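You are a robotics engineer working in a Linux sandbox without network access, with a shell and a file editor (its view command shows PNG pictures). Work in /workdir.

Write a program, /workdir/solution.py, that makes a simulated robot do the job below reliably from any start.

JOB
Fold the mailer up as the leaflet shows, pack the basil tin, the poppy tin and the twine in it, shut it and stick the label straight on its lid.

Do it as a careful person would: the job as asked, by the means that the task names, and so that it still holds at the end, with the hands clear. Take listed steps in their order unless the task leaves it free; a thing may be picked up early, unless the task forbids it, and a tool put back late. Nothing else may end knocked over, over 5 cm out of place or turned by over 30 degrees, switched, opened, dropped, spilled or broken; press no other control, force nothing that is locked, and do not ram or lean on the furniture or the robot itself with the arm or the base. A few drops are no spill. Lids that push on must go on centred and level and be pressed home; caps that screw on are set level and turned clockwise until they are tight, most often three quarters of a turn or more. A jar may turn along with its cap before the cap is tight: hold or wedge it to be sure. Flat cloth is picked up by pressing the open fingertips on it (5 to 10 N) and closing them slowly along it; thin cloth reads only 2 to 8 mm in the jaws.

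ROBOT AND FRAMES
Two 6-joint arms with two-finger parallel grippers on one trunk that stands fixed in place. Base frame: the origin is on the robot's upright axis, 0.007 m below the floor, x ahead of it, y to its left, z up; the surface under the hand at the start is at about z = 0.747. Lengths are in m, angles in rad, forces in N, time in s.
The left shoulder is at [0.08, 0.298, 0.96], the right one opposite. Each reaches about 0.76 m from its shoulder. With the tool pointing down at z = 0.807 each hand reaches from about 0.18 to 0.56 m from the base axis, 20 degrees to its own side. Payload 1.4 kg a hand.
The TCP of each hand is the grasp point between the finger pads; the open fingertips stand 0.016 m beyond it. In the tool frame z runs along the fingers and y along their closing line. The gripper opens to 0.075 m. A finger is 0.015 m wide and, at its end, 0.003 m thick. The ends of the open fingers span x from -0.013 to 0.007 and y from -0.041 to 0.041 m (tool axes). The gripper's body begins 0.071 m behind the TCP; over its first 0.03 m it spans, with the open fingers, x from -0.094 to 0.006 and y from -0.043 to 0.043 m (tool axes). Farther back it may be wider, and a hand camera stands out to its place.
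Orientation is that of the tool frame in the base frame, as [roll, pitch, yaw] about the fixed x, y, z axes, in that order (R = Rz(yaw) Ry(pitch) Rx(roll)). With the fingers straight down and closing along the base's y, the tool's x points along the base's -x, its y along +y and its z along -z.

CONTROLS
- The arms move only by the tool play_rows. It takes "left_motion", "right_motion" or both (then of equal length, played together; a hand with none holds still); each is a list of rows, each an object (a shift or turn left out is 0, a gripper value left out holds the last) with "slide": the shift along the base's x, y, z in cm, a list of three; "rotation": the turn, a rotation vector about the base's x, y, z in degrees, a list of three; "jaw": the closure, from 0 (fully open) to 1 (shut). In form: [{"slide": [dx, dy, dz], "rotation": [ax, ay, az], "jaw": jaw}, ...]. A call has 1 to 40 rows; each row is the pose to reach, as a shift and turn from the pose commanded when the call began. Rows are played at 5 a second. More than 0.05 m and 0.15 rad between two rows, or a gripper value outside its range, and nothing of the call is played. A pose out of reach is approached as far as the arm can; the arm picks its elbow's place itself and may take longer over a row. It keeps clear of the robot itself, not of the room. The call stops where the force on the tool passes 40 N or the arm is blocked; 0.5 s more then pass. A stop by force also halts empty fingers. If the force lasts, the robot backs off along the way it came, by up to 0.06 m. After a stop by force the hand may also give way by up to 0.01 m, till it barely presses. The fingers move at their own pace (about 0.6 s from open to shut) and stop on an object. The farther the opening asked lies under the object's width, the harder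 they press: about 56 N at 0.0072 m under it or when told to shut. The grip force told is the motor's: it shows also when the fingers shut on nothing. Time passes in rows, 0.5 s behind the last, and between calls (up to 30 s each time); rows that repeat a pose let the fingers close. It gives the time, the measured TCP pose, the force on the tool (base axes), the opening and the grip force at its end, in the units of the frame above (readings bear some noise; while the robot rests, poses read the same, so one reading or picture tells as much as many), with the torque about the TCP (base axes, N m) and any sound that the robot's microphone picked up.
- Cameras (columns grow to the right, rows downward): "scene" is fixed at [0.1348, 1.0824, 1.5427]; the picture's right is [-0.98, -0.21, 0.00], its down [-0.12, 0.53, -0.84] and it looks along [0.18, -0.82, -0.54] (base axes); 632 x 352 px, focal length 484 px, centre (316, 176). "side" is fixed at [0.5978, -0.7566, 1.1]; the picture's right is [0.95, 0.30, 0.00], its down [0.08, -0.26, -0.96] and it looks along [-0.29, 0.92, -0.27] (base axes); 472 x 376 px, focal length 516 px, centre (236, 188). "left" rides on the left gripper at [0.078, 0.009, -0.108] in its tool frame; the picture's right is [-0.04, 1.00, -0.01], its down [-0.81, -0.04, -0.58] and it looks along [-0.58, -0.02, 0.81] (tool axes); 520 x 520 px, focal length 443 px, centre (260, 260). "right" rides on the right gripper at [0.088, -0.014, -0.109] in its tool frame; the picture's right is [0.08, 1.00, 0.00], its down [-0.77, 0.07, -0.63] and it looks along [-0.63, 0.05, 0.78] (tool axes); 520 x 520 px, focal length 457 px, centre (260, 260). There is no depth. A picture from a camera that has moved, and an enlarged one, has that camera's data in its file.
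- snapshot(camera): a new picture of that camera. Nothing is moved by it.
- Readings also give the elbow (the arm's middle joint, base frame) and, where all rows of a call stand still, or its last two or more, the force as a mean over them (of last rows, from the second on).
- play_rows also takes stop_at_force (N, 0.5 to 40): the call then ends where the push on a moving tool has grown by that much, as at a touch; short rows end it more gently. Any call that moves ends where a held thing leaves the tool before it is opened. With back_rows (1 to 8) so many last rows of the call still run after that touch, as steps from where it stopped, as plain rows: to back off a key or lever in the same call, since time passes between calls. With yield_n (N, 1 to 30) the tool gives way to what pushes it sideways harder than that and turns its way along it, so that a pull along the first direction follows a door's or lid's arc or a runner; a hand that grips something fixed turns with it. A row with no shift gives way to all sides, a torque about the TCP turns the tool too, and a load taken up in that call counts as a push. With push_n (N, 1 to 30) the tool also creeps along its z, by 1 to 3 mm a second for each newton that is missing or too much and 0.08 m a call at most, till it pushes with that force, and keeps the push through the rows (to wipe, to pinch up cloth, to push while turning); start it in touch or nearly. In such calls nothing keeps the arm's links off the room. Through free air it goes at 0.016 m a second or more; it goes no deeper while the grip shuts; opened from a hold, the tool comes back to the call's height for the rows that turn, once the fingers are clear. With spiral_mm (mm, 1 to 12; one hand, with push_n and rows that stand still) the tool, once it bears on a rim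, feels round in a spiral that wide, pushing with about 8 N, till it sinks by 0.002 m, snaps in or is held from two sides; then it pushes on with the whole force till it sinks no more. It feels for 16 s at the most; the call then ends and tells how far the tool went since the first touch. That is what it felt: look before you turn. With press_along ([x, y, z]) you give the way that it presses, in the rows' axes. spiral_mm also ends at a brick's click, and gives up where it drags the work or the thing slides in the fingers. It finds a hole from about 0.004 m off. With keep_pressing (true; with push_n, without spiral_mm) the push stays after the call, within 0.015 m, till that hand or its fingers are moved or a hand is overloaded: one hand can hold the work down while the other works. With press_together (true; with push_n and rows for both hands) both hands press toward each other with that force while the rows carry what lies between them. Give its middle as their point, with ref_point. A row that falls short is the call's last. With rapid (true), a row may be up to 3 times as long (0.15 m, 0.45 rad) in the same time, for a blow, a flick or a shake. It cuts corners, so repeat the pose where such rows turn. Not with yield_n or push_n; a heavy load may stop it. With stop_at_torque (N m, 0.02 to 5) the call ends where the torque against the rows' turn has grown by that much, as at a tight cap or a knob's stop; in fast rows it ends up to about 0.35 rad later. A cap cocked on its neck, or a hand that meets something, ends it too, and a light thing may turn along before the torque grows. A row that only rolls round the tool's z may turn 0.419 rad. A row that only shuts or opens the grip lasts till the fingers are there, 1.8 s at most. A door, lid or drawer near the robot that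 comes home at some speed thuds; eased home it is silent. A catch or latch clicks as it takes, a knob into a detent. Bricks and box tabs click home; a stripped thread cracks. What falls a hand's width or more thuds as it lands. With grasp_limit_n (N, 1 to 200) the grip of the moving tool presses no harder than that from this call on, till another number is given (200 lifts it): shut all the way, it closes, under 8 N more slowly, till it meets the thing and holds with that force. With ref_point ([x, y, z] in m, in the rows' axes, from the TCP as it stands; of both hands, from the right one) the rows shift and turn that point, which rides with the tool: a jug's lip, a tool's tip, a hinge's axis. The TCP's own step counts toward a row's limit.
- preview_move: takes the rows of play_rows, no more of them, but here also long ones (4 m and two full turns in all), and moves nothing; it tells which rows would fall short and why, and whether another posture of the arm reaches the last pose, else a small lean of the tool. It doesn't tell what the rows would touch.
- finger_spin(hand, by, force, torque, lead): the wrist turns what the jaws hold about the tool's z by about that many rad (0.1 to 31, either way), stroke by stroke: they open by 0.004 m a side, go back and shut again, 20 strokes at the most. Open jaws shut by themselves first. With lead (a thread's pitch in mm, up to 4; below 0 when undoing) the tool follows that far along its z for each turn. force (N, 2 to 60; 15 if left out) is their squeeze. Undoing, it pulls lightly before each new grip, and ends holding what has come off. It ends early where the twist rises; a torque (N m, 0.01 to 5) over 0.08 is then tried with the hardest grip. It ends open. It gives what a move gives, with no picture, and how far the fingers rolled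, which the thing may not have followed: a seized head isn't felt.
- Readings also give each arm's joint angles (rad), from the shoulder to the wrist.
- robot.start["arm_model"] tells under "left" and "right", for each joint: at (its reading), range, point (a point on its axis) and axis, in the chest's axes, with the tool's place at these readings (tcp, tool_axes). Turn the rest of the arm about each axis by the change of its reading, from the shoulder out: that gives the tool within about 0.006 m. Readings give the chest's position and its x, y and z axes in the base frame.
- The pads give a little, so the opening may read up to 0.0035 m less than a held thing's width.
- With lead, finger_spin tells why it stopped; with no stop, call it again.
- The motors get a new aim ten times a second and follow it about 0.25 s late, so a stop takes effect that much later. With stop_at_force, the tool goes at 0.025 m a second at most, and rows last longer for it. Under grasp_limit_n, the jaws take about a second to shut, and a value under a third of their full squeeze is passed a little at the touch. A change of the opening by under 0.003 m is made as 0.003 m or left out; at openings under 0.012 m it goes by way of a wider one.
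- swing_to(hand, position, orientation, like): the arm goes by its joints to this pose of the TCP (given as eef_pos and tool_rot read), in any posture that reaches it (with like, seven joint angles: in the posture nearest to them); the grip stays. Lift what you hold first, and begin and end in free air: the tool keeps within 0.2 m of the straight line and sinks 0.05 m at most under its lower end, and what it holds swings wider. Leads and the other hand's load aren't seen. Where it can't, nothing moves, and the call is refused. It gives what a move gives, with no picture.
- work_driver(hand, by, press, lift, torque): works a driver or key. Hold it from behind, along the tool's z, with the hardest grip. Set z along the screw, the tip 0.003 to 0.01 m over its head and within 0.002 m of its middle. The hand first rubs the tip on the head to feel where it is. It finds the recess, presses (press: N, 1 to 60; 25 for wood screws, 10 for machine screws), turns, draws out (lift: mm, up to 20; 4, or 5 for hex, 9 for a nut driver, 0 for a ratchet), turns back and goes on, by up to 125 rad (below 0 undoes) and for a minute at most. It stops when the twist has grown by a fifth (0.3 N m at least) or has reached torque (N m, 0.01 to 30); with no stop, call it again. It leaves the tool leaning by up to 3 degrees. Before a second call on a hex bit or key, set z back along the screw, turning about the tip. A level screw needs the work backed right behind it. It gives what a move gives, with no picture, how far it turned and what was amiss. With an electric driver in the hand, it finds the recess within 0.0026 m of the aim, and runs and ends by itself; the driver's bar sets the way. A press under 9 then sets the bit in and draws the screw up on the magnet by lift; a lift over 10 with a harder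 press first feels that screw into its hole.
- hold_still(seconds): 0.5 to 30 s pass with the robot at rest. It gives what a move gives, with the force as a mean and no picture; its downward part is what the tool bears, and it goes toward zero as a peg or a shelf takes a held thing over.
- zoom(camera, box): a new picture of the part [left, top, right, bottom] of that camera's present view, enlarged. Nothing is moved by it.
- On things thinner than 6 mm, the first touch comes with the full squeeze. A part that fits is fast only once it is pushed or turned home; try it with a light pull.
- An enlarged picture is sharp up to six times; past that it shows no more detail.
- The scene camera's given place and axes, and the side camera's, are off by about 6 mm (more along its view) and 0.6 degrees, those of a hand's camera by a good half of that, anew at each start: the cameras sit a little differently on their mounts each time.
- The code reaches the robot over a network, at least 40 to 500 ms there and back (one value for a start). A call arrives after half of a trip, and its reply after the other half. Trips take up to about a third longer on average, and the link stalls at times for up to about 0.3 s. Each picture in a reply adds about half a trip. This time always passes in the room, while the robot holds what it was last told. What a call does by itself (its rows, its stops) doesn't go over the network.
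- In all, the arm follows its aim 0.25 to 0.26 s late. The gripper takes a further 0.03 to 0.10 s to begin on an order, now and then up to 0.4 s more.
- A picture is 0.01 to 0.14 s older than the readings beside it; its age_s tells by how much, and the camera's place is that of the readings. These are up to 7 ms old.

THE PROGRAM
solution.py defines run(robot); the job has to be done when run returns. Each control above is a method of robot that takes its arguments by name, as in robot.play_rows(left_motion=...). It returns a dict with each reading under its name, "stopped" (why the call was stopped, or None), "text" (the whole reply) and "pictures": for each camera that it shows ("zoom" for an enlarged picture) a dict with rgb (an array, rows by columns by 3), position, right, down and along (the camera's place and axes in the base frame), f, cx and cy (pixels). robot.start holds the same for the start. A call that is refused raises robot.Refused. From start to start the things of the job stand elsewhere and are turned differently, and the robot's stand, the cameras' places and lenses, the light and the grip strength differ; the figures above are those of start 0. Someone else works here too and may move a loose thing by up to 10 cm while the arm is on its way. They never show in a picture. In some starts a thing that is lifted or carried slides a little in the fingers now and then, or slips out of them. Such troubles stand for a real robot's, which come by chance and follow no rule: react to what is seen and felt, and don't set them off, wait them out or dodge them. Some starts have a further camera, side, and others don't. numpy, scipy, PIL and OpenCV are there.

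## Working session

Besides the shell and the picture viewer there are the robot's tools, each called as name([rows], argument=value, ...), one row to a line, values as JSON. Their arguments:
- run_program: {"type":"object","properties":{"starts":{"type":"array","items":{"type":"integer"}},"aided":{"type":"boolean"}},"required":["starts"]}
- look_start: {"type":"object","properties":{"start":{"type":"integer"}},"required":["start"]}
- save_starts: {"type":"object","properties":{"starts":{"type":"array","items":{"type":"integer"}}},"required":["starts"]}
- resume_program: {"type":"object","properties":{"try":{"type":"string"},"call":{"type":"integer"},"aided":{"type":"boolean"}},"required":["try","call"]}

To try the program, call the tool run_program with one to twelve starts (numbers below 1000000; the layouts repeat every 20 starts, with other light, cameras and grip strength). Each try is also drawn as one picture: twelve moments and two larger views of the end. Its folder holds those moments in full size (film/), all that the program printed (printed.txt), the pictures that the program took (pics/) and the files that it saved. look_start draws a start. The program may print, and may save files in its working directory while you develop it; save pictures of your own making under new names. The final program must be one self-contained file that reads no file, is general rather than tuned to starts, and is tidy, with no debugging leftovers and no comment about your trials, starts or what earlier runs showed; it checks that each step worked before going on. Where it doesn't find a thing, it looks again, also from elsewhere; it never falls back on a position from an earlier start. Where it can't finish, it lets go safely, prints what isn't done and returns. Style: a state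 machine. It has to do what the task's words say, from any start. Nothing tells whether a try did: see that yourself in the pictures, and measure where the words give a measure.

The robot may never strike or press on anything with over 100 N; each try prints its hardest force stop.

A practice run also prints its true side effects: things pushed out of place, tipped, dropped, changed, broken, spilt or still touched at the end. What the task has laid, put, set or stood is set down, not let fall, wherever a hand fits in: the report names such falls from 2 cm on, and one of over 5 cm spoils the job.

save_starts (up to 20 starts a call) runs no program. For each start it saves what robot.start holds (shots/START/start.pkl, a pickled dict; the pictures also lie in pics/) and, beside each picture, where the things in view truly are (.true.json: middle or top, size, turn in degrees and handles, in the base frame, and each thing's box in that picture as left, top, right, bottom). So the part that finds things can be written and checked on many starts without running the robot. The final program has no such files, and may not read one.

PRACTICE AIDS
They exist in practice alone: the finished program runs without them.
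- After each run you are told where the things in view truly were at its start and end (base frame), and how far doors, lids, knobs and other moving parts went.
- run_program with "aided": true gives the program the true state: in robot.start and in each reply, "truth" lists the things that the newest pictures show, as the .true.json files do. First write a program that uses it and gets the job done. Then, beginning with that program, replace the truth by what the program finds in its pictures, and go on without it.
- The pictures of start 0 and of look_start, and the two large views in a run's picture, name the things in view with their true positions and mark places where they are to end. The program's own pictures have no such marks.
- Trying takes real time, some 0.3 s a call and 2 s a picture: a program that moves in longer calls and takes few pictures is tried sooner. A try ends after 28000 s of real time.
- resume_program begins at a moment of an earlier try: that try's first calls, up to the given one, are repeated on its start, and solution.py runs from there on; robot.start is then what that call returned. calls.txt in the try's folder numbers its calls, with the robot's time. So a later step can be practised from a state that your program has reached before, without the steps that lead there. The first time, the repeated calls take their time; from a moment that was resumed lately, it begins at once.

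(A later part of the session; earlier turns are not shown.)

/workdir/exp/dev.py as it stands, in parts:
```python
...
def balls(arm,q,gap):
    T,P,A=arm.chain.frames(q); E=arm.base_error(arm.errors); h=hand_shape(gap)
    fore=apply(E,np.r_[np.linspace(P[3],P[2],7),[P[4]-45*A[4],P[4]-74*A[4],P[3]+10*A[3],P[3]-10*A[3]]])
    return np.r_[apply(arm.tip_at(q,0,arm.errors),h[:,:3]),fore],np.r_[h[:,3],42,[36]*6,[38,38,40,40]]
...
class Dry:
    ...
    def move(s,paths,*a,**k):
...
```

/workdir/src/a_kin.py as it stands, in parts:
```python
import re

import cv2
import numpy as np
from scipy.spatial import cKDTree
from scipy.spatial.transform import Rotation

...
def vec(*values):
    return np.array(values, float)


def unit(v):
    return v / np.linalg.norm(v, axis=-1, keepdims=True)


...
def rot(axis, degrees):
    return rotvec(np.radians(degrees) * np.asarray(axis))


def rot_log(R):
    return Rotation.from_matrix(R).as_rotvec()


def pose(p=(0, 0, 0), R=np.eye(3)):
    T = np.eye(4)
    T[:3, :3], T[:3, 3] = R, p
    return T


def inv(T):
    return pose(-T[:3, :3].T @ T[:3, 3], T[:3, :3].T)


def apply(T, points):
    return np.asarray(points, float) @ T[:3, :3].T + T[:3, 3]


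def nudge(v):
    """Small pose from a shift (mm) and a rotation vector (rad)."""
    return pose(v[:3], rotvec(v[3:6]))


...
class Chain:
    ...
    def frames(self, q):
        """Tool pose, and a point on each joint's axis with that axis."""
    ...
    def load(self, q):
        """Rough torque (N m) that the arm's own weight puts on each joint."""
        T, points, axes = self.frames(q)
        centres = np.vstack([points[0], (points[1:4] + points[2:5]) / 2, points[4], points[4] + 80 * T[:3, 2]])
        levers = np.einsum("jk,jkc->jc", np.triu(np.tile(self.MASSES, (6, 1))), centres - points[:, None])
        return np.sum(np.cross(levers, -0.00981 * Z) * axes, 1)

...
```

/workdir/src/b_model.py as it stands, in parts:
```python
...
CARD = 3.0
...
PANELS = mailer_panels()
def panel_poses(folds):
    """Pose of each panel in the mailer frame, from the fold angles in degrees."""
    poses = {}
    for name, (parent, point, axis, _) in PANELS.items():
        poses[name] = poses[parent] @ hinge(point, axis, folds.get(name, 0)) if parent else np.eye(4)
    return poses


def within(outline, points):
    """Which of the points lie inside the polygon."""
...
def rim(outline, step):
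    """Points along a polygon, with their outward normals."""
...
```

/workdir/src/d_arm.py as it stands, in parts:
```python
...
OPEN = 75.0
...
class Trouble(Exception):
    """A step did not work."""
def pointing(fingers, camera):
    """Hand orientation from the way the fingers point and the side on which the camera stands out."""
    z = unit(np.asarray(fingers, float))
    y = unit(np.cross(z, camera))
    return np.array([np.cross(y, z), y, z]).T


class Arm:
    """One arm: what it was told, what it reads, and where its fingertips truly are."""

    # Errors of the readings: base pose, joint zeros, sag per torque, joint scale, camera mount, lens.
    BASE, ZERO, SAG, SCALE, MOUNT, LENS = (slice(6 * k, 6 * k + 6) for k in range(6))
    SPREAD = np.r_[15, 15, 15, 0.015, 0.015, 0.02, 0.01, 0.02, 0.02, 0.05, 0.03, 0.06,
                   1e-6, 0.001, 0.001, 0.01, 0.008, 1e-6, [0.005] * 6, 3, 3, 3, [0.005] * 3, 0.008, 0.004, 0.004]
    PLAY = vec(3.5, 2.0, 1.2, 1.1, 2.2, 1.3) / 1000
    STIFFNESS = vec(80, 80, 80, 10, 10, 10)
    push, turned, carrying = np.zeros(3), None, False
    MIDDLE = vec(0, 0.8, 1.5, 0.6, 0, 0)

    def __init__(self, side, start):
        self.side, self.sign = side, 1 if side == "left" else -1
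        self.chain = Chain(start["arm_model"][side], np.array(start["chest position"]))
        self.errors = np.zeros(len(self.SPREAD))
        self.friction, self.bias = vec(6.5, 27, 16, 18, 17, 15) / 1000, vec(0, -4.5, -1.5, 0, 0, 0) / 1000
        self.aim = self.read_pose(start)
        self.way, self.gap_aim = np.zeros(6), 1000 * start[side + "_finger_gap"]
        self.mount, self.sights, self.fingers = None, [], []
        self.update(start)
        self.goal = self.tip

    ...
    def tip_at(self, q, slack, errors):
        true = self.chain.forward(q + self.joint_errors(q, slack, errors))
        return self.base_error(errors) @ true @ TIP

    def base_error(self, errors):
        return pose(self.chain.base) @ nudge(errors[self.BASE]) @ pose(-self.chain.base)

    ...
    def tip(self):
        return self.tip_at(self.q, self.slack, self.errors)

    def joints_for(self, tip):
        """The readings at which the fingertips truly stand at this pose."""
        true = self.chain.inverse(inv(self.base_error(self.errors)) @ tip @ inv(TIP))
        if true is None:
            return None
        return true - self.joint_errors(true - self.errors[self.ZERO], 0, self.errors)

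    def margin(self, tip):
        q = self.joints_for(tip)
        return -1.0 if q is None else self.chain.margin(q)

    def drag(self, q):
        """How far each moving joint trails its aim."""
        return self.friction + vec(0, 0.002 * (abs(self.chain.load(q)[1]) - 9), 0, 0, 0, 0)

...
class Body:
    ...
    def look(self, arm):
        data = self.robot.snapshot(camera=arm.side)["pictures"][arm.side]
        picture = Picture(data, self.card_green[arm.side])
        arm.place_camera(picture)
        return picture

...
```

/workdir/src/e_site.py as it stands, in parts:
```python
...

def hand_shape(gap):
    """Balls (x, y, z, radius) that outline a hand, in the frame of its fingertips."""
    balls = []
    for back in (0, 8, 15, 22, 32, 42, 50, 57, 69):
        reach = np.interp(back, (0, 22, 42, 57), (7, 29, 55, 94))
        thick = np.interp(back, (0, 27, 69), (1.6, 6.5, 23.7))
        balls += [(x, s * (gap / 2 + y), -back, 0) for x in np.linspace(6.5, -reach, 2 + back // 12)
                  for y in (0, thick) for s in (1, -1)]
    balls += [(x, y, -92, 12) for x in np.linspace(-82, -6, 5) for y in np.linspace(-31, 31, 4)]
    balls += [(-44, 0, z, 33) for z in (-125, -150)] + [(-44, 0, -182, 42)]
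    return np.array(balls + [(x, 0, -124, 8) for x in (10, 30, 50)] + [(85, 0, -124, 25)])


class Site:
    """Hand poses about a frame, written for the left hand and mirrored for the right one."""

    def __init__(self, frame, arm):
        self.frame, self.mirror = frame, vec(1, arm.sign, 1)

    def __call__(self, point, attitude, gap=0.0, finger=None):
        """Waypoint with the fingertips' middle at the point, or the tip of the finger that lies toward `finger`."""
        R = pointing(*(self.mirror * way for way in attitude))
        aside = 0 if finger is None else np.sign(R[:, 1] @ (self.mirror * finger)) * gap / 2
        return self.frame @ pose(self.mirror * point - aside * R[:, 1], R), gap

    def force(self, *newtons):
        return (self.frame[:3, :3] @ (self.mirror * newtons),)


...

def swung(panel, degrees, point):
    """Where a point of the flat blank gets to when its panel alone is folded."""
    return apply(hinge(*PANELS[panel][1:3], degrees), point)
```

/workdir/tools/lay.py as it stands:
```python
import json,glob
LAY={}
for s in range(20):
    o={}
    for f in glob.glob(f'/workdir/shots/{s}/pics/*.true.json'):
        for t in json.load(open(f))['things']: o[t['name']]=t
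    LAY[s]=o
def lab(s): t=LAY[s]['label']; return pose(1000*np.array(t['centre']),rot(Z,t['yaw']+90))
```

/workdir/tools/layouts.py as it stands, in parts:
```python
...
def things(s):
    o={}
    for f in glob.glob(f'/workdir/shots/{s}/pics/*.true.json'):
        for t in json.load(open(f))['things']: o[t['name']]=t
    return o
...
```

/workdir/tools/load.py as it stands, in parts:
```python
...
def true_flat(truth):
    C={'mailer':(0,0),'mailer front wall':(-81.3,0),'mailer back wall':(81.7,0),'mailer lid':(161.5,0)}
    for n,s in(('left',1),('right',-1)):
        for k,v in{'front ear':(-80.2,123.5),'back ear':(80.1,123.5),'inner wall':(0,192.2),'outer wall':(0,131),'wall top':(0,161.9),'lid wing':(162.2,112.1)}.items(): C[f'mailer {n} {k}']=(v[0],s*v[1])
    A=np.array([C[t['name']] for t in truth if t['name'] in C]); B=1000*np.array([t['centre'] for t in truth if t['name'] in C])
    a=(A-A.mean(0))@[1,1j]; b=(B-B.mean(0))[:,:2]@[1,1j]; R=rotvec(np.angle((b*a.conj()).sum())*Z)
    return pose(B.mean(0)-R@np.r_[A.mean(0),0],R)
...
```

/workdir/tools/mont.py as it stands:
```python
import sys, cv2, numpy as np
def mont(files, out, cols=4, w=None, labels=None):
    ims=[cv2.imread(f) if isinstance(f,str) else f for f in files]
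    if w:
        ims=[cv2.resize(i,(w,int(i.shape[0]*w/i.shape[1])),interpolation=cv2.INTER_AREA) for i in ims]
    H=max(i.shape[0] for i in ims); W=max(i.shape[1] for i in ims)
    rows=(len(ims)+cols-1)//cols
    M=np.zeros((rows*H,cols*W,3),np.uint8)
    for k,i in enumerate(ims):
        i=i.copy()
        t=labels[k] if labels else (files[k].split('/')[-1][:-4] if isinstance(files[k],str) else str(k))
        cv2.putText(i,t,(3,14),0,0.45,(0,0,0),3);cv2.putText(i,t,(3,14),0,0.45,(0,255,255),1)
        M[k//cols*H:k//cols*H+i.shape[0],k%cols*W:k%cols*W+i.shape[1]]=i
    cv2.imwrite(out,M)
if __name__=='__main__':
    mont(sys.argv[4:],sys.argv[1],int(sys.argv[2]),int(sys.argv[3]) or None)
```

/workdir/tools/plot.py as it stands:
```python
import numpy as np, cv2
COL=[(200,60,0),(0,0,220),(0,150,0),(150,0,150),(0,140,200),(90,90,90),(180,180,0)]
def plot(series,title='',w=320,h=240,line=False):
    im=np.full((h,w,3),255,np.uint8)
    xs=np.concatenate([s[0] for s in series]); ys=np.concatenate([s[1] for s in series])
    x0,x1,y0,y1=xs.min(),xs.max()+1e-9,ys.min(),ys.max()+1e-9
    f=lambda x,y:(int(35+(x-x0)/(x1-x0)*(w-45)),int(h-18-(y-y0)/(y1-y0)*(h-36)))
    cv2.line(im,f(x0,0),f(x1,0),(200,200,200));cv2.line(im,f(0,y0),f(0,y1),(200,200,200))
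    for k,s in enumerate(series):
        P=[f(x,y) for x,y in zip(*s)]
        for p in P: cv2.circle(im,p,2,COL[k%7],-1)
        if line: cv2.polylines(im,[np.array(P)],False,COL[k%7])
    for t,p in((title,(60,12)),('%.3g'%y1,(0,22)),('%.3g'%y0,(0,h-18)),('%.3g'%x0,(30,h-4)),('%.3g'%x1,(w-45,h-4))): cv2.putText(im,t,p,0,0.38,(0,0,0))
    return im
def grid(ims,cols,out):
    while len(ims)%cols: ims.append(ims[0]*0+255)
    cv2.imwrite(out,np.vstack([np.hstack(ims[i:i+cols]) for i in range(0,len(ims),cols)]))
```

View /workdir/v/a.png

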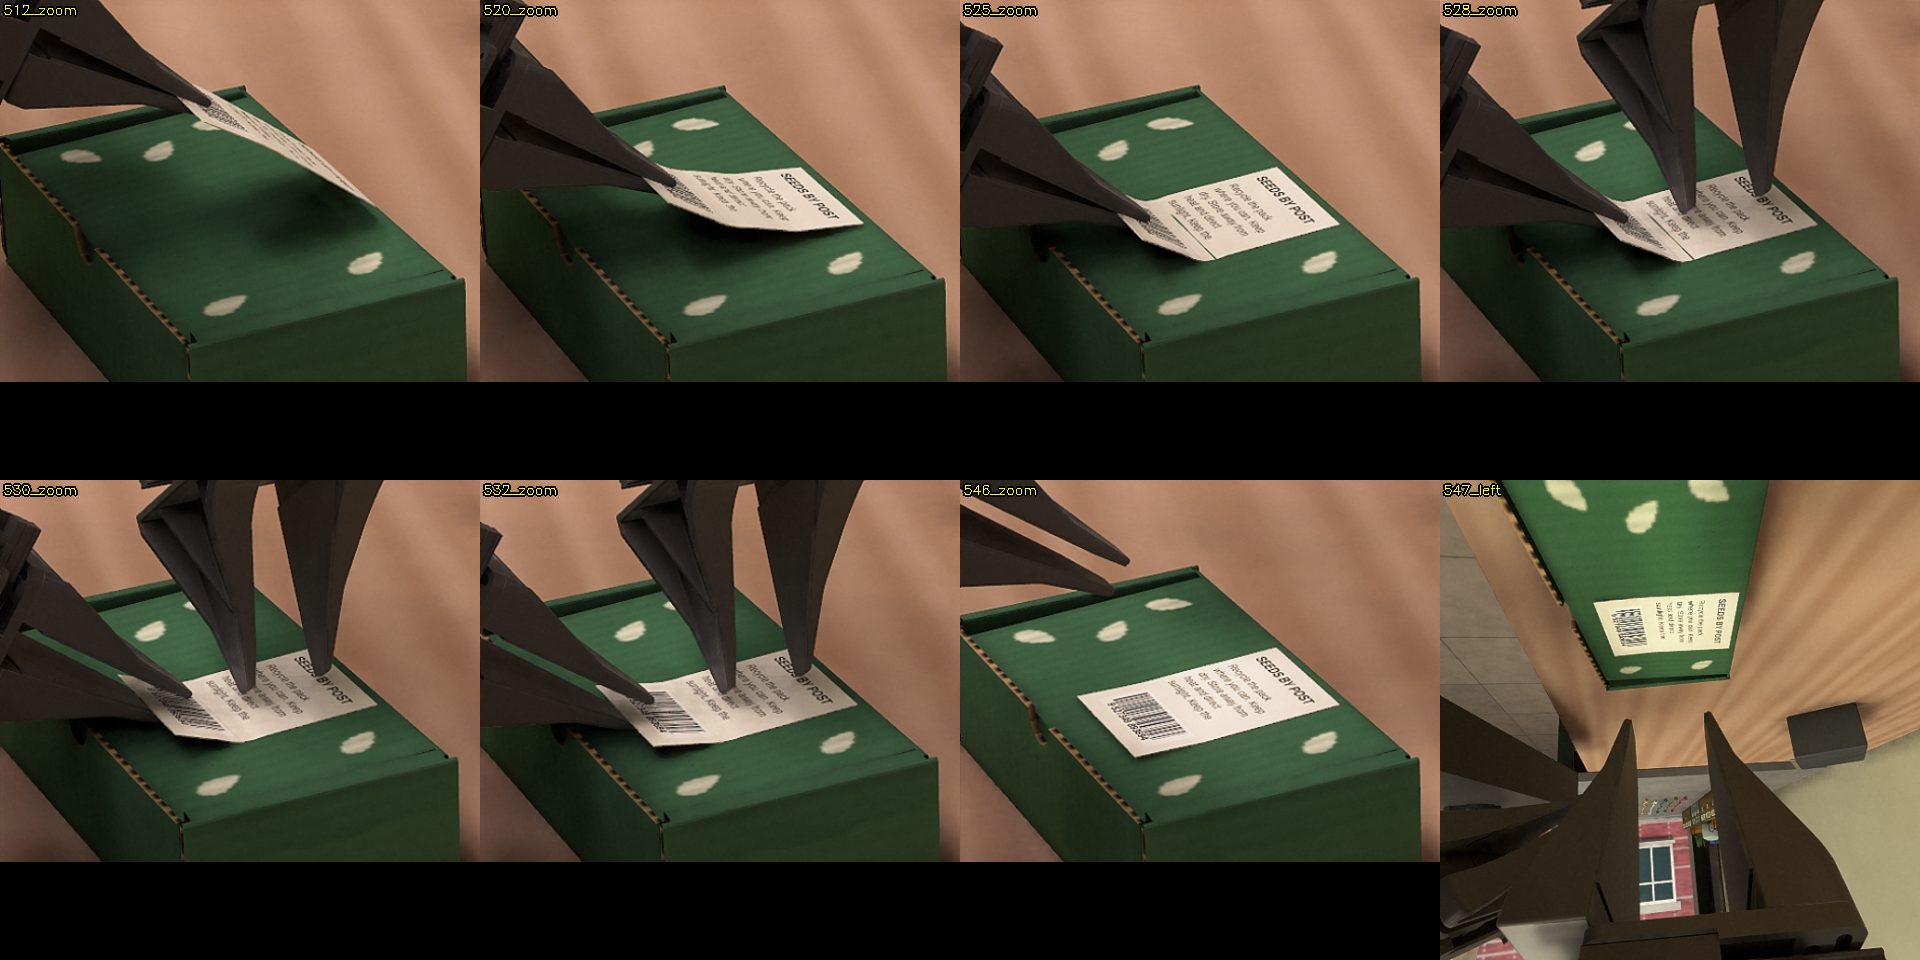

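```bash
cd /workdir && python3 - <<'P'
exec(open('src/a_kin.py').read()); exec(open('tools/lay.py').read())
import collections
print(collections.Counter(n for s in LAY for n in LAY[s] if not n.startswith('mailer')))
for s in LAY:
    print(s,[(n,t['size'],t['tilt']) for n,t in LAY[s].items() if n in('basil tin','poppy tin','twine')])
for s in LAY:
    for n,t in LAY[s].items():
        if 'feeder' in n or 'leaf' in n: print(s,t, apply(inv(lab(s)),1000*np.array(t['centre'])).round())
P
cat tools/load.py
```

```text
Counter({'basil tin': 20, 'poppy tin': 20, 'twine': 20, 'label': 20, 'label feeder': 1})
0 [('basil tin', [0.044, 0.044, 0.018], 0), ('poppy tin', [0.044, 0.044, 0.018], 0), ('twine', [0.041, 0.041, 0.019], 0)]
1 [('basil tin', [0.043, 0.043, 0.019], 0), ('poppy tin', [0.043, 0.043, 0.019], 0), ('twine', [0.04, 0.04, 0.02], 0)]
2 [('basil tin', [0.044, 0.044, 0.017], 0), ('poppy tin', [0.044, 0.044, 0.017], 0), ('twine', [0.041, 0.041, 0.019], 0)]
3 [('basil tin', [0.044, 0.044, 0.019], 0), ('poppy tin', [0.044, 0.044, 0.019], 0), ('twine', [0.042, 0.042, 0.021], 0)]
4 [('basil tin', [0.05, 0.05, 0.019], 0), ('poppy tin', [0.05, 0.05, 0.019], 0), ('twine', [0.04, 0.04, 0.02], 0)]
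5 [('basil tin', [0.045, 0.045, 0.017], 0), ('poppy tin', [0.045, 0.045, 0.017], 0), ('twine', [0.043, 0.043, 0.021], 0)]
6 [('basil tin', [0.049, 0.049, 0.018], 0), ('poppy tin', [0.049, 0.049, 0.018], 0), ('twine', [0.041, 0.041, 0.02], 0)]
7 [('basil tin', [0.048, 0.048, 0.017], 0), ('poppy tin', [0.048, 0.048, 0.017], 0), ('twine', [0.038, 0.038, 0.02], 0)]
8 [('basil tin', [0.048, 0.048, 0.017], 0), ('poppy tin', [0.048, 0.048, 0.017], 0), ('twine', [0.042, 0.042, 0.02], 0)]
9 [('basil tin', [0.048, 0.048, 0.017], 0), ('poppy tin', [0.048, 0.048, 0.017], 0), ('twine', [0.042, 0.042, 0.019], 0)]
10 [('basil tin', [0.048, 0.048, 0.018], 0), ('poppy tin', [0.048, 0.048, 0.018], 0), ('twine', [0.038, 0.038, 0.02], 0)]
11 [('basil tin', [0.05, 0.05, 0.019], 0), ('poppy tin', [0.05, 0.05, 0.019], 0), ('twine', [0.041, 0.041, 0.019], 0)]
12 [('basil tin', [0.046, 0.046, 0.018], 0), ('poppy tin', [0.046, 0.046, 0.018], 0), ('twine', [0.038, 0.038, 0.02], 0)]
13 [('basil tin', [0.047, 0.047, 0.017], 0), ('poppy tin', [0.047, 0.047, 0.017], 0), ('twine', [0.043, 0.043, 0.021], 0)]
14 [('basil tin', [0.049, 0.049, 0.017], 0), ('poppy tin', [0.049, 0.049, 0.017], 0), ('twine', [0.038, 0.038, 0.019], 0)]
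15 [('basil tin', [0.043, 0.043, 0.017], 0), ('poppy tin', [0.043, 0.043, 0.017], 0), ('twine', [0.037, 0.037, 0.021], 0)]
16 [('basil tin', [0.045, 0.045, 0.017], 0), ('poppy tin', [0.045, 0.045, 0.017], 0), ('twine', [0.038, 0.038, 0.022], 0)]
17 [('basil tin', [0.045, 0.045, 0.019], 0), ('poppy tin', [0.045, 0.045, 0.019], 0), ('twine', [0.041, 0.041, 0.022], 0)]
18 [('basil tin', [0.047, 0.047, 0.017], 0), ('poppy tin', [0.047, 0.047, 0.017], 0), ('twine', [0.043, 0.043, 0.02], 0)]
19 [('basil tin', [0.047, 0.047, 0.017], 0), ('poppy tin', [0.047, 0.047, 0.017], 0), ('twine', [0.043, 0.043, 0.02], 0)]
2 {'name': 'label feeder', 'centre': [0.475, -0.334, 0.787], 'size': [0.12, 0.118, 0.075], 'yaw': -97.0, 'tilt': 0, 'foot_top_z': [0.749, 0.824]} [ 40.  -0. -37.]
import glob,sys,pickle,json,os
sys.path.insert(0,'/workdir/tools')
for f in sorted(glob.glob('/workdir/src/*.py')): exec(compile(open(f).read(),f,'exec'))
from plot import plot,grid
from mont import mont
np.set_printoptions(precision=2,suppress=True,linewidth=200)
def rd(r,h): return pose(np.array(r[h+'_eef_pos'])*1000,Rotation.from_euler('xyz',r[h+'_tool_rot']).as_matrix())
TN={'front wall':'front','back wall':'back','lid':'lid'}
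for s in('left','right'): TN.update({s+' front ear':s+' front ear',s+' back ear':s+' back ear',s+' outer wall':s+' outer',s+' wall top':s+' top',s+' inner wall':s+' inner',s+' lid wing':s+' wing'})
def true_flat(truth):
    C={'mailer':(0,0),'mailer front wall':(-81.3,0),'mailer back wall':(81.7,0),'mailer lid':(161.5,0)}
    for n,s in(('left',1),('right',-1)):
        for k,v in{'front ear':(-80.2,123.5),'back ear':(80.1,123.5),'inner wall':(0,192.2),'outer wall':(0,131),'wall top':(0,161.9),'lid wing':(162.2,112.1)}.items(): C[f'mailer {n} {k}']=(v[0],s*v[1])
    A=np.array([C[t['name']] for t in truth if t['name'] in C]); B=1000*np.array([t['centre'] for t in truth if t['name'] in C])
    a=(A-A.mean(0))@[1,1j]; b=(B-B.mean(0))[:,:2]@[1,1j]; R=rotvec(np.angle((b*a.conj()).sum())*Z)
    return pose(B.mean(0)-R@np.r_[A.mean(0),0],R)
def loadpic(f):
    p=json.load(open(f[:-4]+'.json')); p['rgb']=cv2.imread(f)[:,:,::-1].copy(); return Picture(p)
```

save_starts(starts=[20,21,22,23,24,26,28,29,1004,1009,1012,1016,1018,1019])

```text
shots/20: start.pkl, pics/000_scene.true.json, pics/000_right.true.json, pics/000_left.true.json, pics/000_side.true.json
shots/21: start.pkl, pics/000_scene.true.json, pics/000_right.true.json, pics/000_left.true.json, pics/000_side.true.json
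shots/22: start.pkl, pics/000_scene.true.json, pics/000_right.true.json, pics/000_left.true.json, pics/000_side.true.json
shots/23: start.pkl, pics/000_scene.true.json, pics/000_right.true.json, pics/000_left.true.json, pics/000_side.true.json
shots/24: start.pkl, pics/000_scene.true.json, pics/000_right.true.json, pics/000_left.true.json, pics/000_side.true.json
shots/26: start.pkl, pics/000_scene.true.json, pics/000_right.true.json, pics/000_left.true.json, pics/000_side.true.json
shots/28: start.pkl, pics/000_scene.true.json, pics/000_right.true.json, pics/000_left.true.json, pics/000_side.true.json
shots/29: start.pkl, pics/000_scene.true.json, pics/000_right.true.json, pics/000_left.true.json, pics/000_side.true.json
shots/1004: start.pkl, pics/000_scene.true.json, pics/000_right.true.json, pics/000_left.true.json, pics/000_side.true.json
shots/1009: start.pkl, pics/000_scene.true.json, pics/000_right.true.json, pics/000_left.true.json, pics/000_side.true.json
shots/1012: start.pkl, pics/000_scene.true.json, pics/000_right.true.json, pics/000_left.true.json, pics/000_side.true.json
shots/1016: start.pkl, pics/000_scene.true.json, pics/000_right.true.json, pics/000_left.true.json, pics/000_side.true.json
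shots/1018: start.pkl, pics/000_scene.true.json, pics/000_right.true.json, pics/000_left.true.json, pics/000_side.true.json
shots/1019: start.pkl, pics/000_scene.true.json, pics/000_right.true.json, pics/000_left.true.json, pics/000_side.true.json
```

```bash
cd /workdir && python3 - <<'P'
__name__='x'
exec(open('tools/layouts.py').read())
for s in [20, 21, 22, 23, 24, 26, 28, 29, 1004, 1009, 1012, 1016, 1018, 1019]:
    T=things(s); M=true_flat(list(T.values())); l=T.get('label')
    print(s,M[:3,3].round(),round(np.degrees(rot_log(M[:3,:3])[2])),'label',l and (l['centre'],l['yaw']+90),*[((1000*np.array(T[n]['centre'][:2])).astype(int).tolist(),T[n]['size'][1],T[n]['tilt']) for n in('basil tin','poppy tin','twine') if n in T], (1000*np.array(json.load(open(f'shots/{s}/pics/000_scene.json'))['position'])).astype(int))
P
python3 tools/mont.py v/a.png 4 500 $(for s in $(seq 0 19); do echo shots/$s/pics/000_scene.png; done)
```

```text
20 [306.  13. 749.] -5 label ([0.506, -0.265, 0.822], -1.0) ([525, 293], 0.044, 0) ([252, 364], 0.044, 0) ([325, 318], 0.041, 0) [ 700  469 1584]
21 [393.  17. 745.] -17 label ([0.474, -0.239, 0.818], -19.0) ([491, 324], 0.043, 0) ([601, 297], 0.043, 0) ([254, 337], 0.04, 0) [ 203 -516 1626]
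22 [374. -75. 751.] -19 label ([0.435, -0.329, 0.824], -7.0) ([609, 255], 0.044, 0) ([466, 165], 0.044, 0) ([560, 115], 0.041, 0) [ 336  599 1620]
23 [ 465. -160.  736.] 3 label ([0.678, -0.401, 0.809], 3.0) ([578, 253], 0.044, 0) ([679, 151], 0.044, 0) ([607, 117], 0.042, 0) [  58  641 1976]
24 [316.  78. 742.] -20 label ([0.593, -0.247, 0.815], -25.0) ([489, 293], 0.05, 0) ([461, 413], 0.05, 0) ([321, 371], 0.04, 0) [  105 -1199  1992]
26 [388. 162. 747.] 4 label ([0.636, -0.093, 0.82], 6.0) ([440, 577], 0.049, 0) ([520, 435], 0.049, 0) ([451, 350], 0.041, 0) [ 792 -285 1550]
28 [330.  18. 738.] -11 label ([0.423, -0.281, 0.812], -22.0) ([263, 258], 0.048, 0) ([381, 295], 0.048, 0) ([615, 238], 0.042, 0) [ 149  970 1657]
29 [257. 149. 744.] -4 label ([0.492, -0.186, 0.817], -11.0) ([422, 430], 0.048, 0) ([454, 338], 0.048, 0) ([303, 492], 0.042, 0) [ 680 -423 1479]
1004 [316.  78. 742.] -20 label ([0.594, -0.246, 0.815], -25.0) ([489, 293], 0.05, 0) ([461, 413], 0.05, 0) ([321, 371], 0.04, 0) [    1 -1276  1847]
1009 [257. 149. 744.] -4 label ([0.492, -0.186, 0.817], -11.0) ([422, 430], 0.048, 0) ([454, 338], 0.048, 0) ([303, 492], 0.042, 0) [ 713 -409 1485]
1012 [280. -38. 741.] -4 label ([0.513, -0.249, 0.814], -24.0) ([480, 194], 0.046, 0) ([599, 181], 0.046, 0) ([672, 340], 0.038, 0) [ 154 -871 1771]
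1016 [346. 180. 742.] -4 label ([0.477, -0.143, 0.816], -16.0) ([514, 418], 0.045, 0) ([342, 429], 0.045, 0) ([350, 486], 0.038, 0) [ 105  662 1541]
1018 [336.  -6. 745.] -15 label ([0.52, -0.342, 0.819], -1.0) ([616, 108], 0.047, 0) ([483, 222], 0.047, 0) ([652, 164], 0.043, 0) [  62 -961 1614]
1019 [303. -35. 744.] 9 label ([0.311, -0.448, 0.818], 25.0) ([541, 153], 0.047, 0) ([426, 274], 0.047, 0) ([466, 162], 0.043, 0) [ 492 -833 1398]
```

View /workdir/v/a.png

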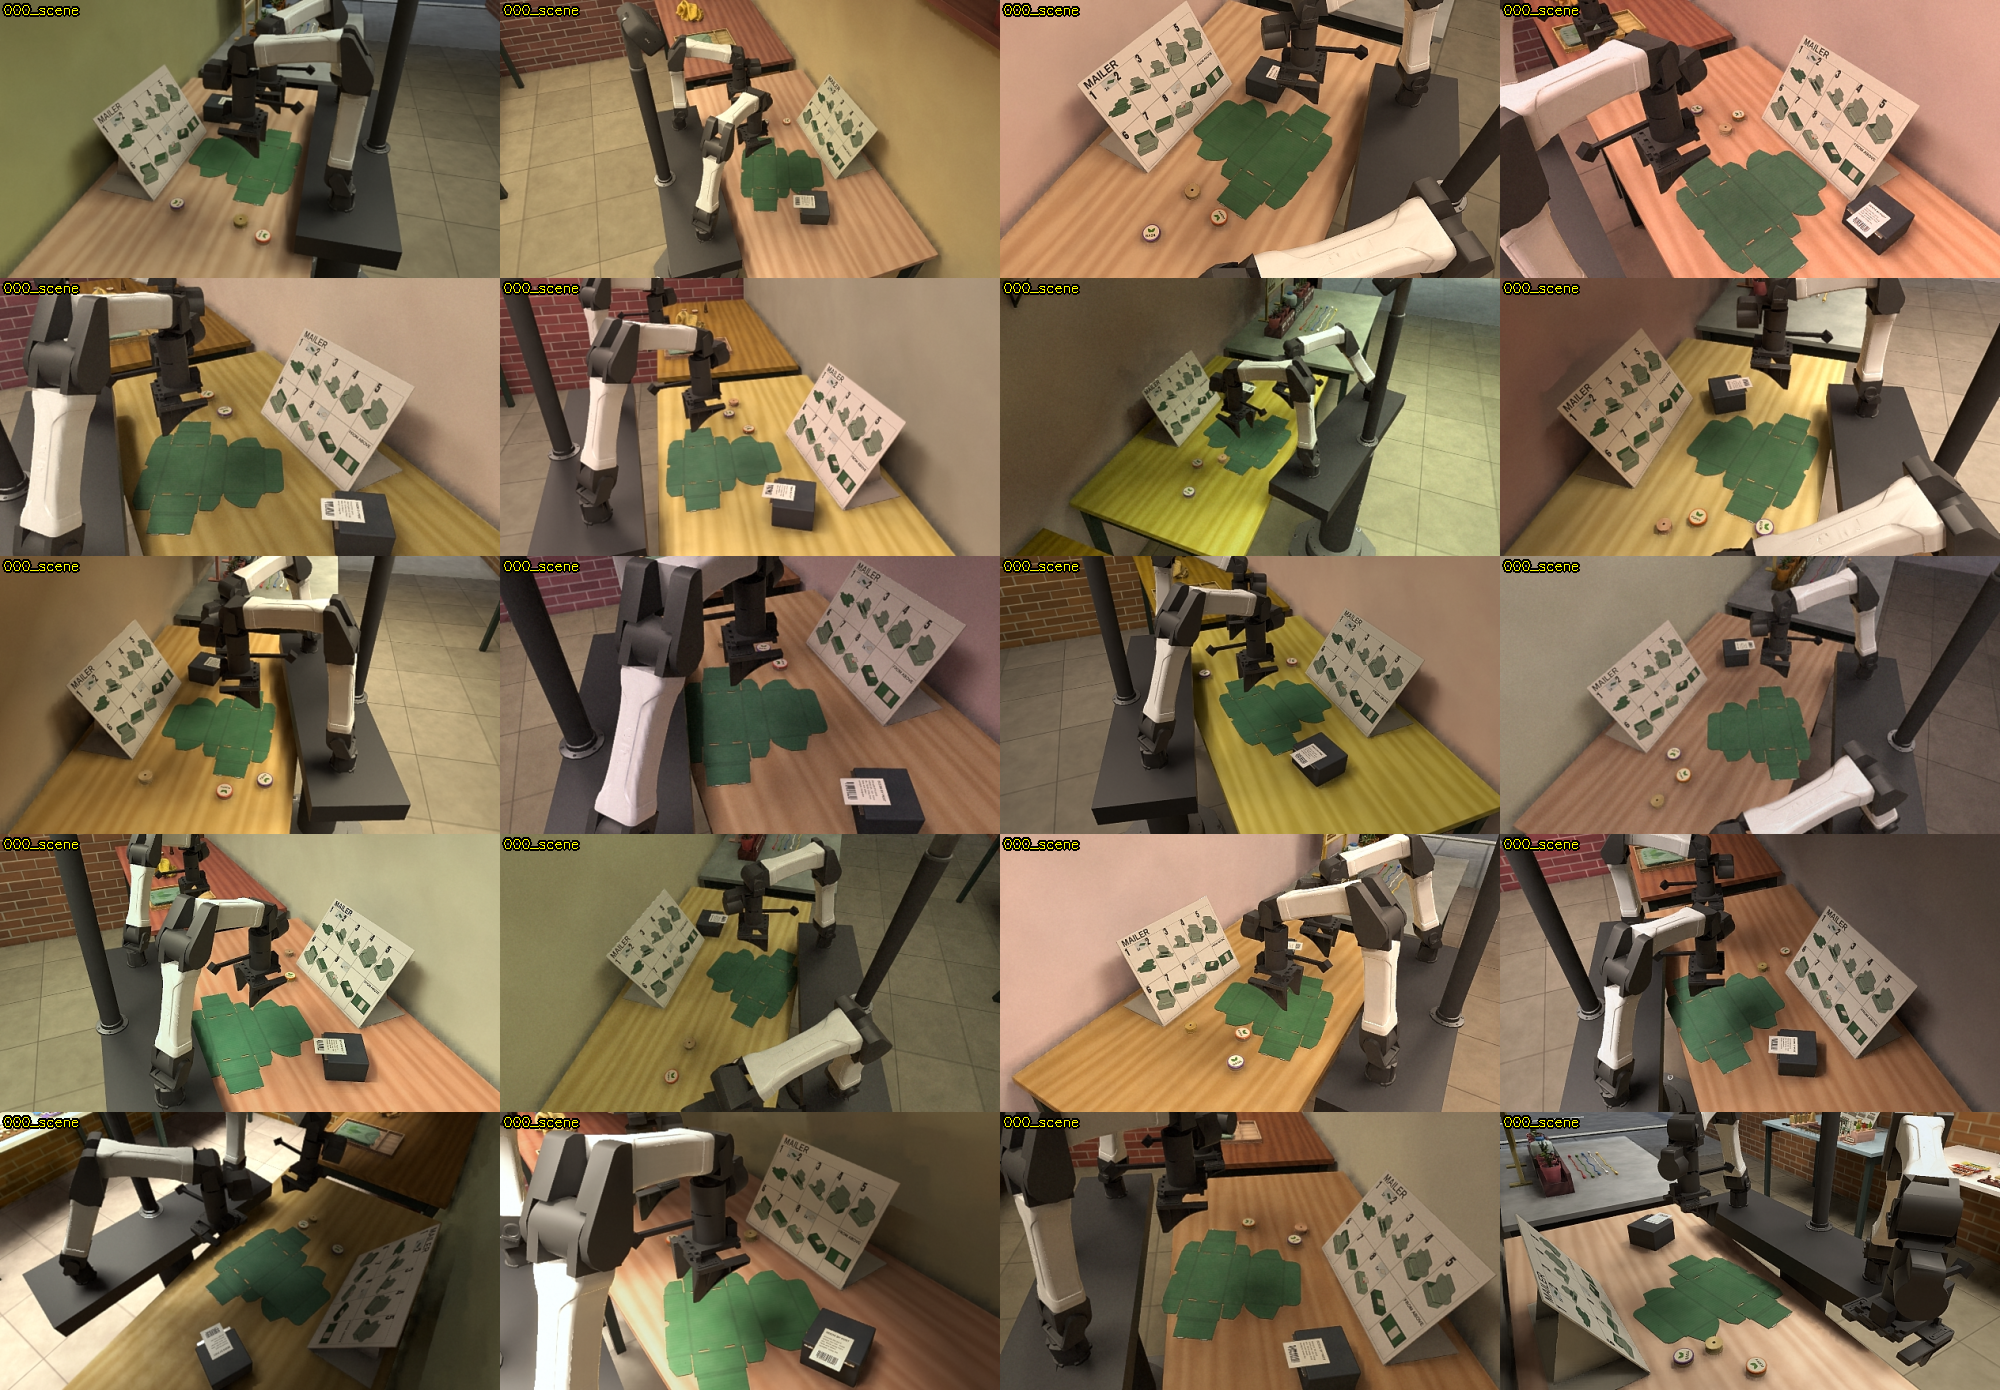

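```bash
cd /workdir && mkdir -p old/v2 && cp -r src exp old/v2/ && rm exp/e*.py && python3 - <<'P'
s=open('src/a_kin.py').read()
s=s.replace("import re\n","import re\nfrom collections import Counter\nfrom enum import Enum\nfrom functools import lru_cache\nfrom itertools import product\n")
s=s.replace('''def nudge(v):''','''def yaw_of(T):
    return np.degrees(np.arctan2(T[1, 0], T[0, 0]))


def nudge(v):''')
open('src/a_kin.py','w').write(s)

s=open('src/b_model.py').read()
s+='''
def surface(outline, step):
    """Points that cover a polygon."""
    low, high = np.min(outline, 0), np.max(outline, 0)
    grid = np.array([(x, y, 0) for x, y in product(*map(np.arange, low + step / 2, high, (step, step)))])
    return np.vstack([grid[within(outline, grid)], rim(outline, step)[0]])


SURFACES = {name: surface(panel[3], 6) for name, panel in PANELS.items()}


def card_points(mailer, folds):
    return np.vstack([apply(mailer @ T, SURFACES[name]) for name, T in panel_poses(folds).items()])

'''
open('src/b_model.py','w').write(s)

s=open('src/e_site.py').read()
a=s.index('def hand_shape'); b=s.index('class Site')
hs=s[a:b]; s=s[:a]+s[b:]
s=s.replace('''def swung(''','''def box_distance(points, low, high):
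    beyond = np.maximum(np.subtract(low, points), np.subtract(points, high))
    return np.linalg.norm(np.maximum(beyond, 0), axis=-1) + np.minimum(beyond.max(-1), 0)


def feeder_distance(label, points):
    """Distance from the feeder, and from the end of the label that stands out over it."""
    local = apply(inv(label), points)
    return np.minimum(box_distance(local, (-20, -61, -99), (101, 61, 2)), box_distance(local, (-43, -31, -2), (0, 31, 2)))


def swung(''')
s+='''
class Workplace(Body):
    """What is known of the things on the table, and moves that keep clear of them."""

    def __init__(self, robot):
        super().__init__(robot)
        self.mailer, self.folds, self.feeder, self.goods = None, dict.fromkeys(PANELS, 0.0), None, {}

    @property
    def table(self):
        return self.mailer[2, 3] - CARD / 2

    def other(self, arm):
        return self.left if arm is self.right else self.right

    def site(self, arm, offset=0 * Z):
        return Site(pose(offset) @ self.mailer @ pose(1.0 * Z), arm)

    def rest(self, arm):
        return pose((250, arm.sign * 430, 985), pointing((0.1, 0.1 * arm.sign, -1), (-1, -0.6 * arm.sign, 0))), OPEN

    def gauge(self, arm, ignore=None):
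        """A function that tells how much room (mm) the arm has at given joint angles and gap."""
        card, idle = cKDTree(card_points(self.mailer, self.folds)), self.other(arm)
        others, sizes = idle.balls(idle.q, idle.gap)
        goods = [good for name, good in self.goods.items() if name != ignore]

        def room(q, gap):
            points, radii = arm.balls(q, gap)
            distances = [card.query(points, distance_upper_bound=90)[0] - CARD, points[:, 2] - self.table + 20 * (radii == 0),
                         box_distance(points, (-200, -440, 0), (156, 440, 843)), (cdist(points, others) - sizes).min(1) - 15]
            distances += [np.maximum(np.hypot(*(points - good.top).T[:2]) - good.radius, points[:, 2] - good.top[2])
                          for good in goods]
            if self.feeder is not None and ignore != "feeder":
                distances.append(feeder_distance(self.feeder, points))
            return (np.array(distances) - radii).min()

        return room

    def ease(self, arm, waypoints, room):
        """The least room at these waypoints, with the joints' stops counted in; below zero they are out of the question."""
        joints = [(arm.joints_for(tip), gap) for tip, gap in waypoints]
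        return min(-99 if q is None else min(100 * arm.chain.margin(q), room(q, gap)) for q, gap in joints)

    def travel(self, arm, waypoint, speed=200):
        """Takes a hand through free air, by the shortest of a few routes that keeps clear of everything."""
        (goal, gap), room = waypoint, self.gauge(arm)
        if arm.margin(goal) < -0.12:
            raise Trouble(f"the {arm.side} arm can't reach {goal[:3, 3].round()}")

        def detours(tip):
            ways = -70 * tip[:3, 2], 70 * Z, 150 * Z - 40 * X, vec(-20, 110 * arm.sign, 70)
            return [[]] + [[arm.joints_for(T)] for T in (pose(way) @ tip for way in ways) if arm.margin(T) > 0]

        ends = [arm.q if q is None else q for q in map(arm.joints_for, (arm.goal, goal))]
        middles = [[], [arm.joints_for(self.rest(arm)[0])]]
        routes = [np.array(ends[:1] + sum(stops, []) + ends[1:]) for stops in product(detours(arm.goal), middles, detours(goal))]
        best = -np.inf, None
        for stops in sorted(routes, key=lambda route: np.abs(np.diff(route, axis=0)).sum()):
            joints = np.vstack([np.linspace(a, b, 2 + int(np.abs((b - a) * (2, 2, 1.5, 1, 1, 1)).max() / 0.11))[1:]
                                for a, b in zip(stops, stops[1:])])
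            gaps, steps = np.linspace(arm.gap_aim, gap, len(joints) + 1)[1:], np.arange(len(joints))
            wanted = np.minimum(room(ends[0], arm.gap) + 2 * steps, room(ends[1], gap) + 2 * steps[::-1]).clip(max=20) - 2
            spare = min(room(q, g) - least for q, g, least in zip(joints, gaps, wanted))
            if spare > best[0] + 1:
                best = spare, [(arm.tip_at(q, 0, arm.errors), g) for q, g in zip(joints[:-1], gaps)]
            if spare >= 0:
                break
        if best[0] < -14:
            raise Trouble(f"the {arm.side} hand has no free way to {goal[:3, 3].round()}")
        self.move({arm: best[1] + [waypoint]}, speed)

    def view(self, arm, point, distance, turned=0):
        """Takes a picture of a point from above, with the camera's bearing as near to the given one as there is room."""
        room, options = self.gauge(arm), []
        toward = unit((arm.chain.base - point) * (1, 1, 0))
        for slant, side in product((10, 22, 35, 48), (0, 45, -45, 90, -90)):
            up = Z * np.cos(np.radians(slant)) + toward * np.sin(np.radians(slant))
            R = pointing(-up, rot(Z, -arm.sign * side) @ toward) @ rot(Y, 24)
            waypoint = pose(point + distance * up - R @ (85, 0, -124), R), OPEN
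            options.append((min(15, self.ease(arm, [waypoint], room)) - slant / 10 - abs(side - turned) / 45, waypoint))
        self.travel(arm, max(options, key=lambda option: option[0])[1])
        return self.look(arm)

'''
open('src/e_site.py','w').write(s)

s=open('src/d_arm.py').read()
s=s.replace('class Arm:','@lru_cache(None)\n'+hs+'class Arm:')
s=s.replace('''    def drag(self, q):''','''    def balls(self, q, gap):
        """Middles and radii of balls that outline the hand, what it carries and the forearm."""
        (*_, elbow, wrist, centre, _), (*_, pitch, swing, _) = self.chain.frames(q)[1:]
        hand = np.vstack([hand_shape(round(self.gap if self.carrying else gap)), *self.carrying])
        links = np.vstack([np.linspace(wrist, elbow, 7), centre - 45 * swing, centre - 74 * swing, wrist + 10 * pitch, wrist - 10 * pitch])
        return (np.vstack([apply(self.tip_at(q, 0, self.errors), hand[:, :3]), apply(self.base_error(self.errors), links)]),
                np.r_[hand[:, 3], 42, [36] * 6, 38, 38, 40, 40])

    def drag(self, q):''')
s=s.replace('''    push, turned, carrying = np.zeros(3), None, False
''','').replace('''        self.mount, self.sights, self.fingers = None, [], []
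''','''        self.push, self.turned, self.carrying = np.zeros(3), None, []
        self.mount, self.sights, self.fingers = None, [], []
''')
open('src/d_arm.py','w').write(s)
s=open('src/a_kin.py').read().replace("from scipy.spatial.transform","from scipy.spatial.distance import cdist\nfrom scipy.spatial.transform"); open('src/a_kin.py','w').write(s)
P
grep -n "def truth\|def see\|def tie" exp/dev.py; cat runs/021_start11/printed.txt | head -20; grep -n "pried" -r old/exp1/*.py | head; cat runs/036_start11/printed.txt | head -40
```

```text
25:def truth(job,tag=''):
72:def tie(job):
74:def see(job,tag,cam='scene',P=(0,0,50),w=420):
scene 0.4801347255706787 0.8126721763085399 295 [ -6.6 -25.3   2.9   0.   -0.    0.3   0.    0.    0.   -0. ] 0.20648744559318075
press [9] d [-0.  0.  0.] 0.0   | l[  8 125   2]F[1 2 5] r[   9 -124    1]F[-1  0  6]
dragged [11] d [-1. 60. -0.] -12.8   | l[ 14 137   1]F[ 2 -3  0] r[   0 -118    1]F[ 4 -2  3]
[ -7.8  18.8 -29.1  22.6  17.2 -15.2]
[ -7.9  15.  -19.9  14.4  17.  -15.3]
scene 0.4692309498786926 0.8906752411575563 277 [-5.   0.8  1.8  0.  -0.   0.1  0.1  0.   0.  -0. ] 0.22332675378121075
[[  1.   -0.1   0.  349.9]
 [  0.1   1.    0.   -9.5]
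 [  0.    0.    1.  743.8]
 [  0.    0.    0.    1. ]]
1.7 0.8 0.8 1.7 2.8 0.8 0.5 2.1 1.7 1.7 1.0 0.3 1.0 2.6 2.5 0.3 2.2 1.5 1.9 6.6 SAVED cal call 60 t 126.8
old/exp1/e11.py:1:STATE='/workdir/runs/036_start11/state_pried.pkl'
old/exp1/e12.py:17:    save(job,'pried')
old/exp1/e7.py:10:    mv({L:[pry(swung(ear,a,(76,151.3,-1)),12-0.8*a)+l.force(*rot(X,a)@(-5*Y)) for a in (14,28,42)]},25); S('pried')
5 [77] d [ 8.  0. -0.] 3.1  F=5 | l[28 25 -6]F[ 7  2 24] r[-87 -27  11]F[-15  -4   0]
       [ 8.5 -3.7  1.3]
10 [79] d [-0.  0.  0.] -0.0  F=10 | l[28 25 -6]F[ 6  2 25] r[-85 -27  14]F[-16  -4  -1]
       [ 8.9 -3.5  1.3]
off [81] d [ 0. -0.  0.] 0.0  F=-0 | l[36 24 -1]F[-3  2 28] r[-108  -23   20]F[ 2  3 -1]
7 [87] d [ 0. -0. -0.] 0.1  F=6 | l[29 24 -3]F[ 7  1 27] r[-87 -27  11]F[-13  -3   0]
       [ 0.3  0.7 -0.2]
14 [89] d [ 0. -0.  1.] 0.1 tilt[1] F=12 | l[29 24 -4]F[ 7  1 28] r[-86 -27  15]F[-14  -4  -2]
       [ 0.6  0.7 -0.8]
21 [91] d [-0.  0.  0.] -0.0 tilt[1] F=14 B=1 | l[29 24 -4]F[ 6  1 27] r[-84 -27  17]F[-14  -3  -1]
       [-0.5  0.4 -3.8]
28 [93] d [ 1. -0. -0.] 0.2 tilt[1] F=17 | l[29 24 -4]F[ 7  0 26] r[-84 -27  19]F[-14  -4   0]
       [-1.8  0.2 -7.2]
35 [95] d [ 0. -0.  0.] 0.2 tilt[1] F=22 | l[29 24 -4]F[ 8  1 24] r[-82 -27  21]F[-15  -3  -1]
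       [-2.9 -0.1 -9.2]
42 [97] d [-0. -0. -1.] -0.0  F=34 | l[29 24 -3]F[ 6  0 26] r[-77 -27  27]F[-15  -4   2]
       [-2.7 -0.3 -8.2]
off [99] d [ 0. -0.  0.] 0.1  F=12 | l[36 23 -1]F[-3  3 26] r[-105  -30   19]F[ 2  2 -1]
SAVED pried call 99 t 193.5
```

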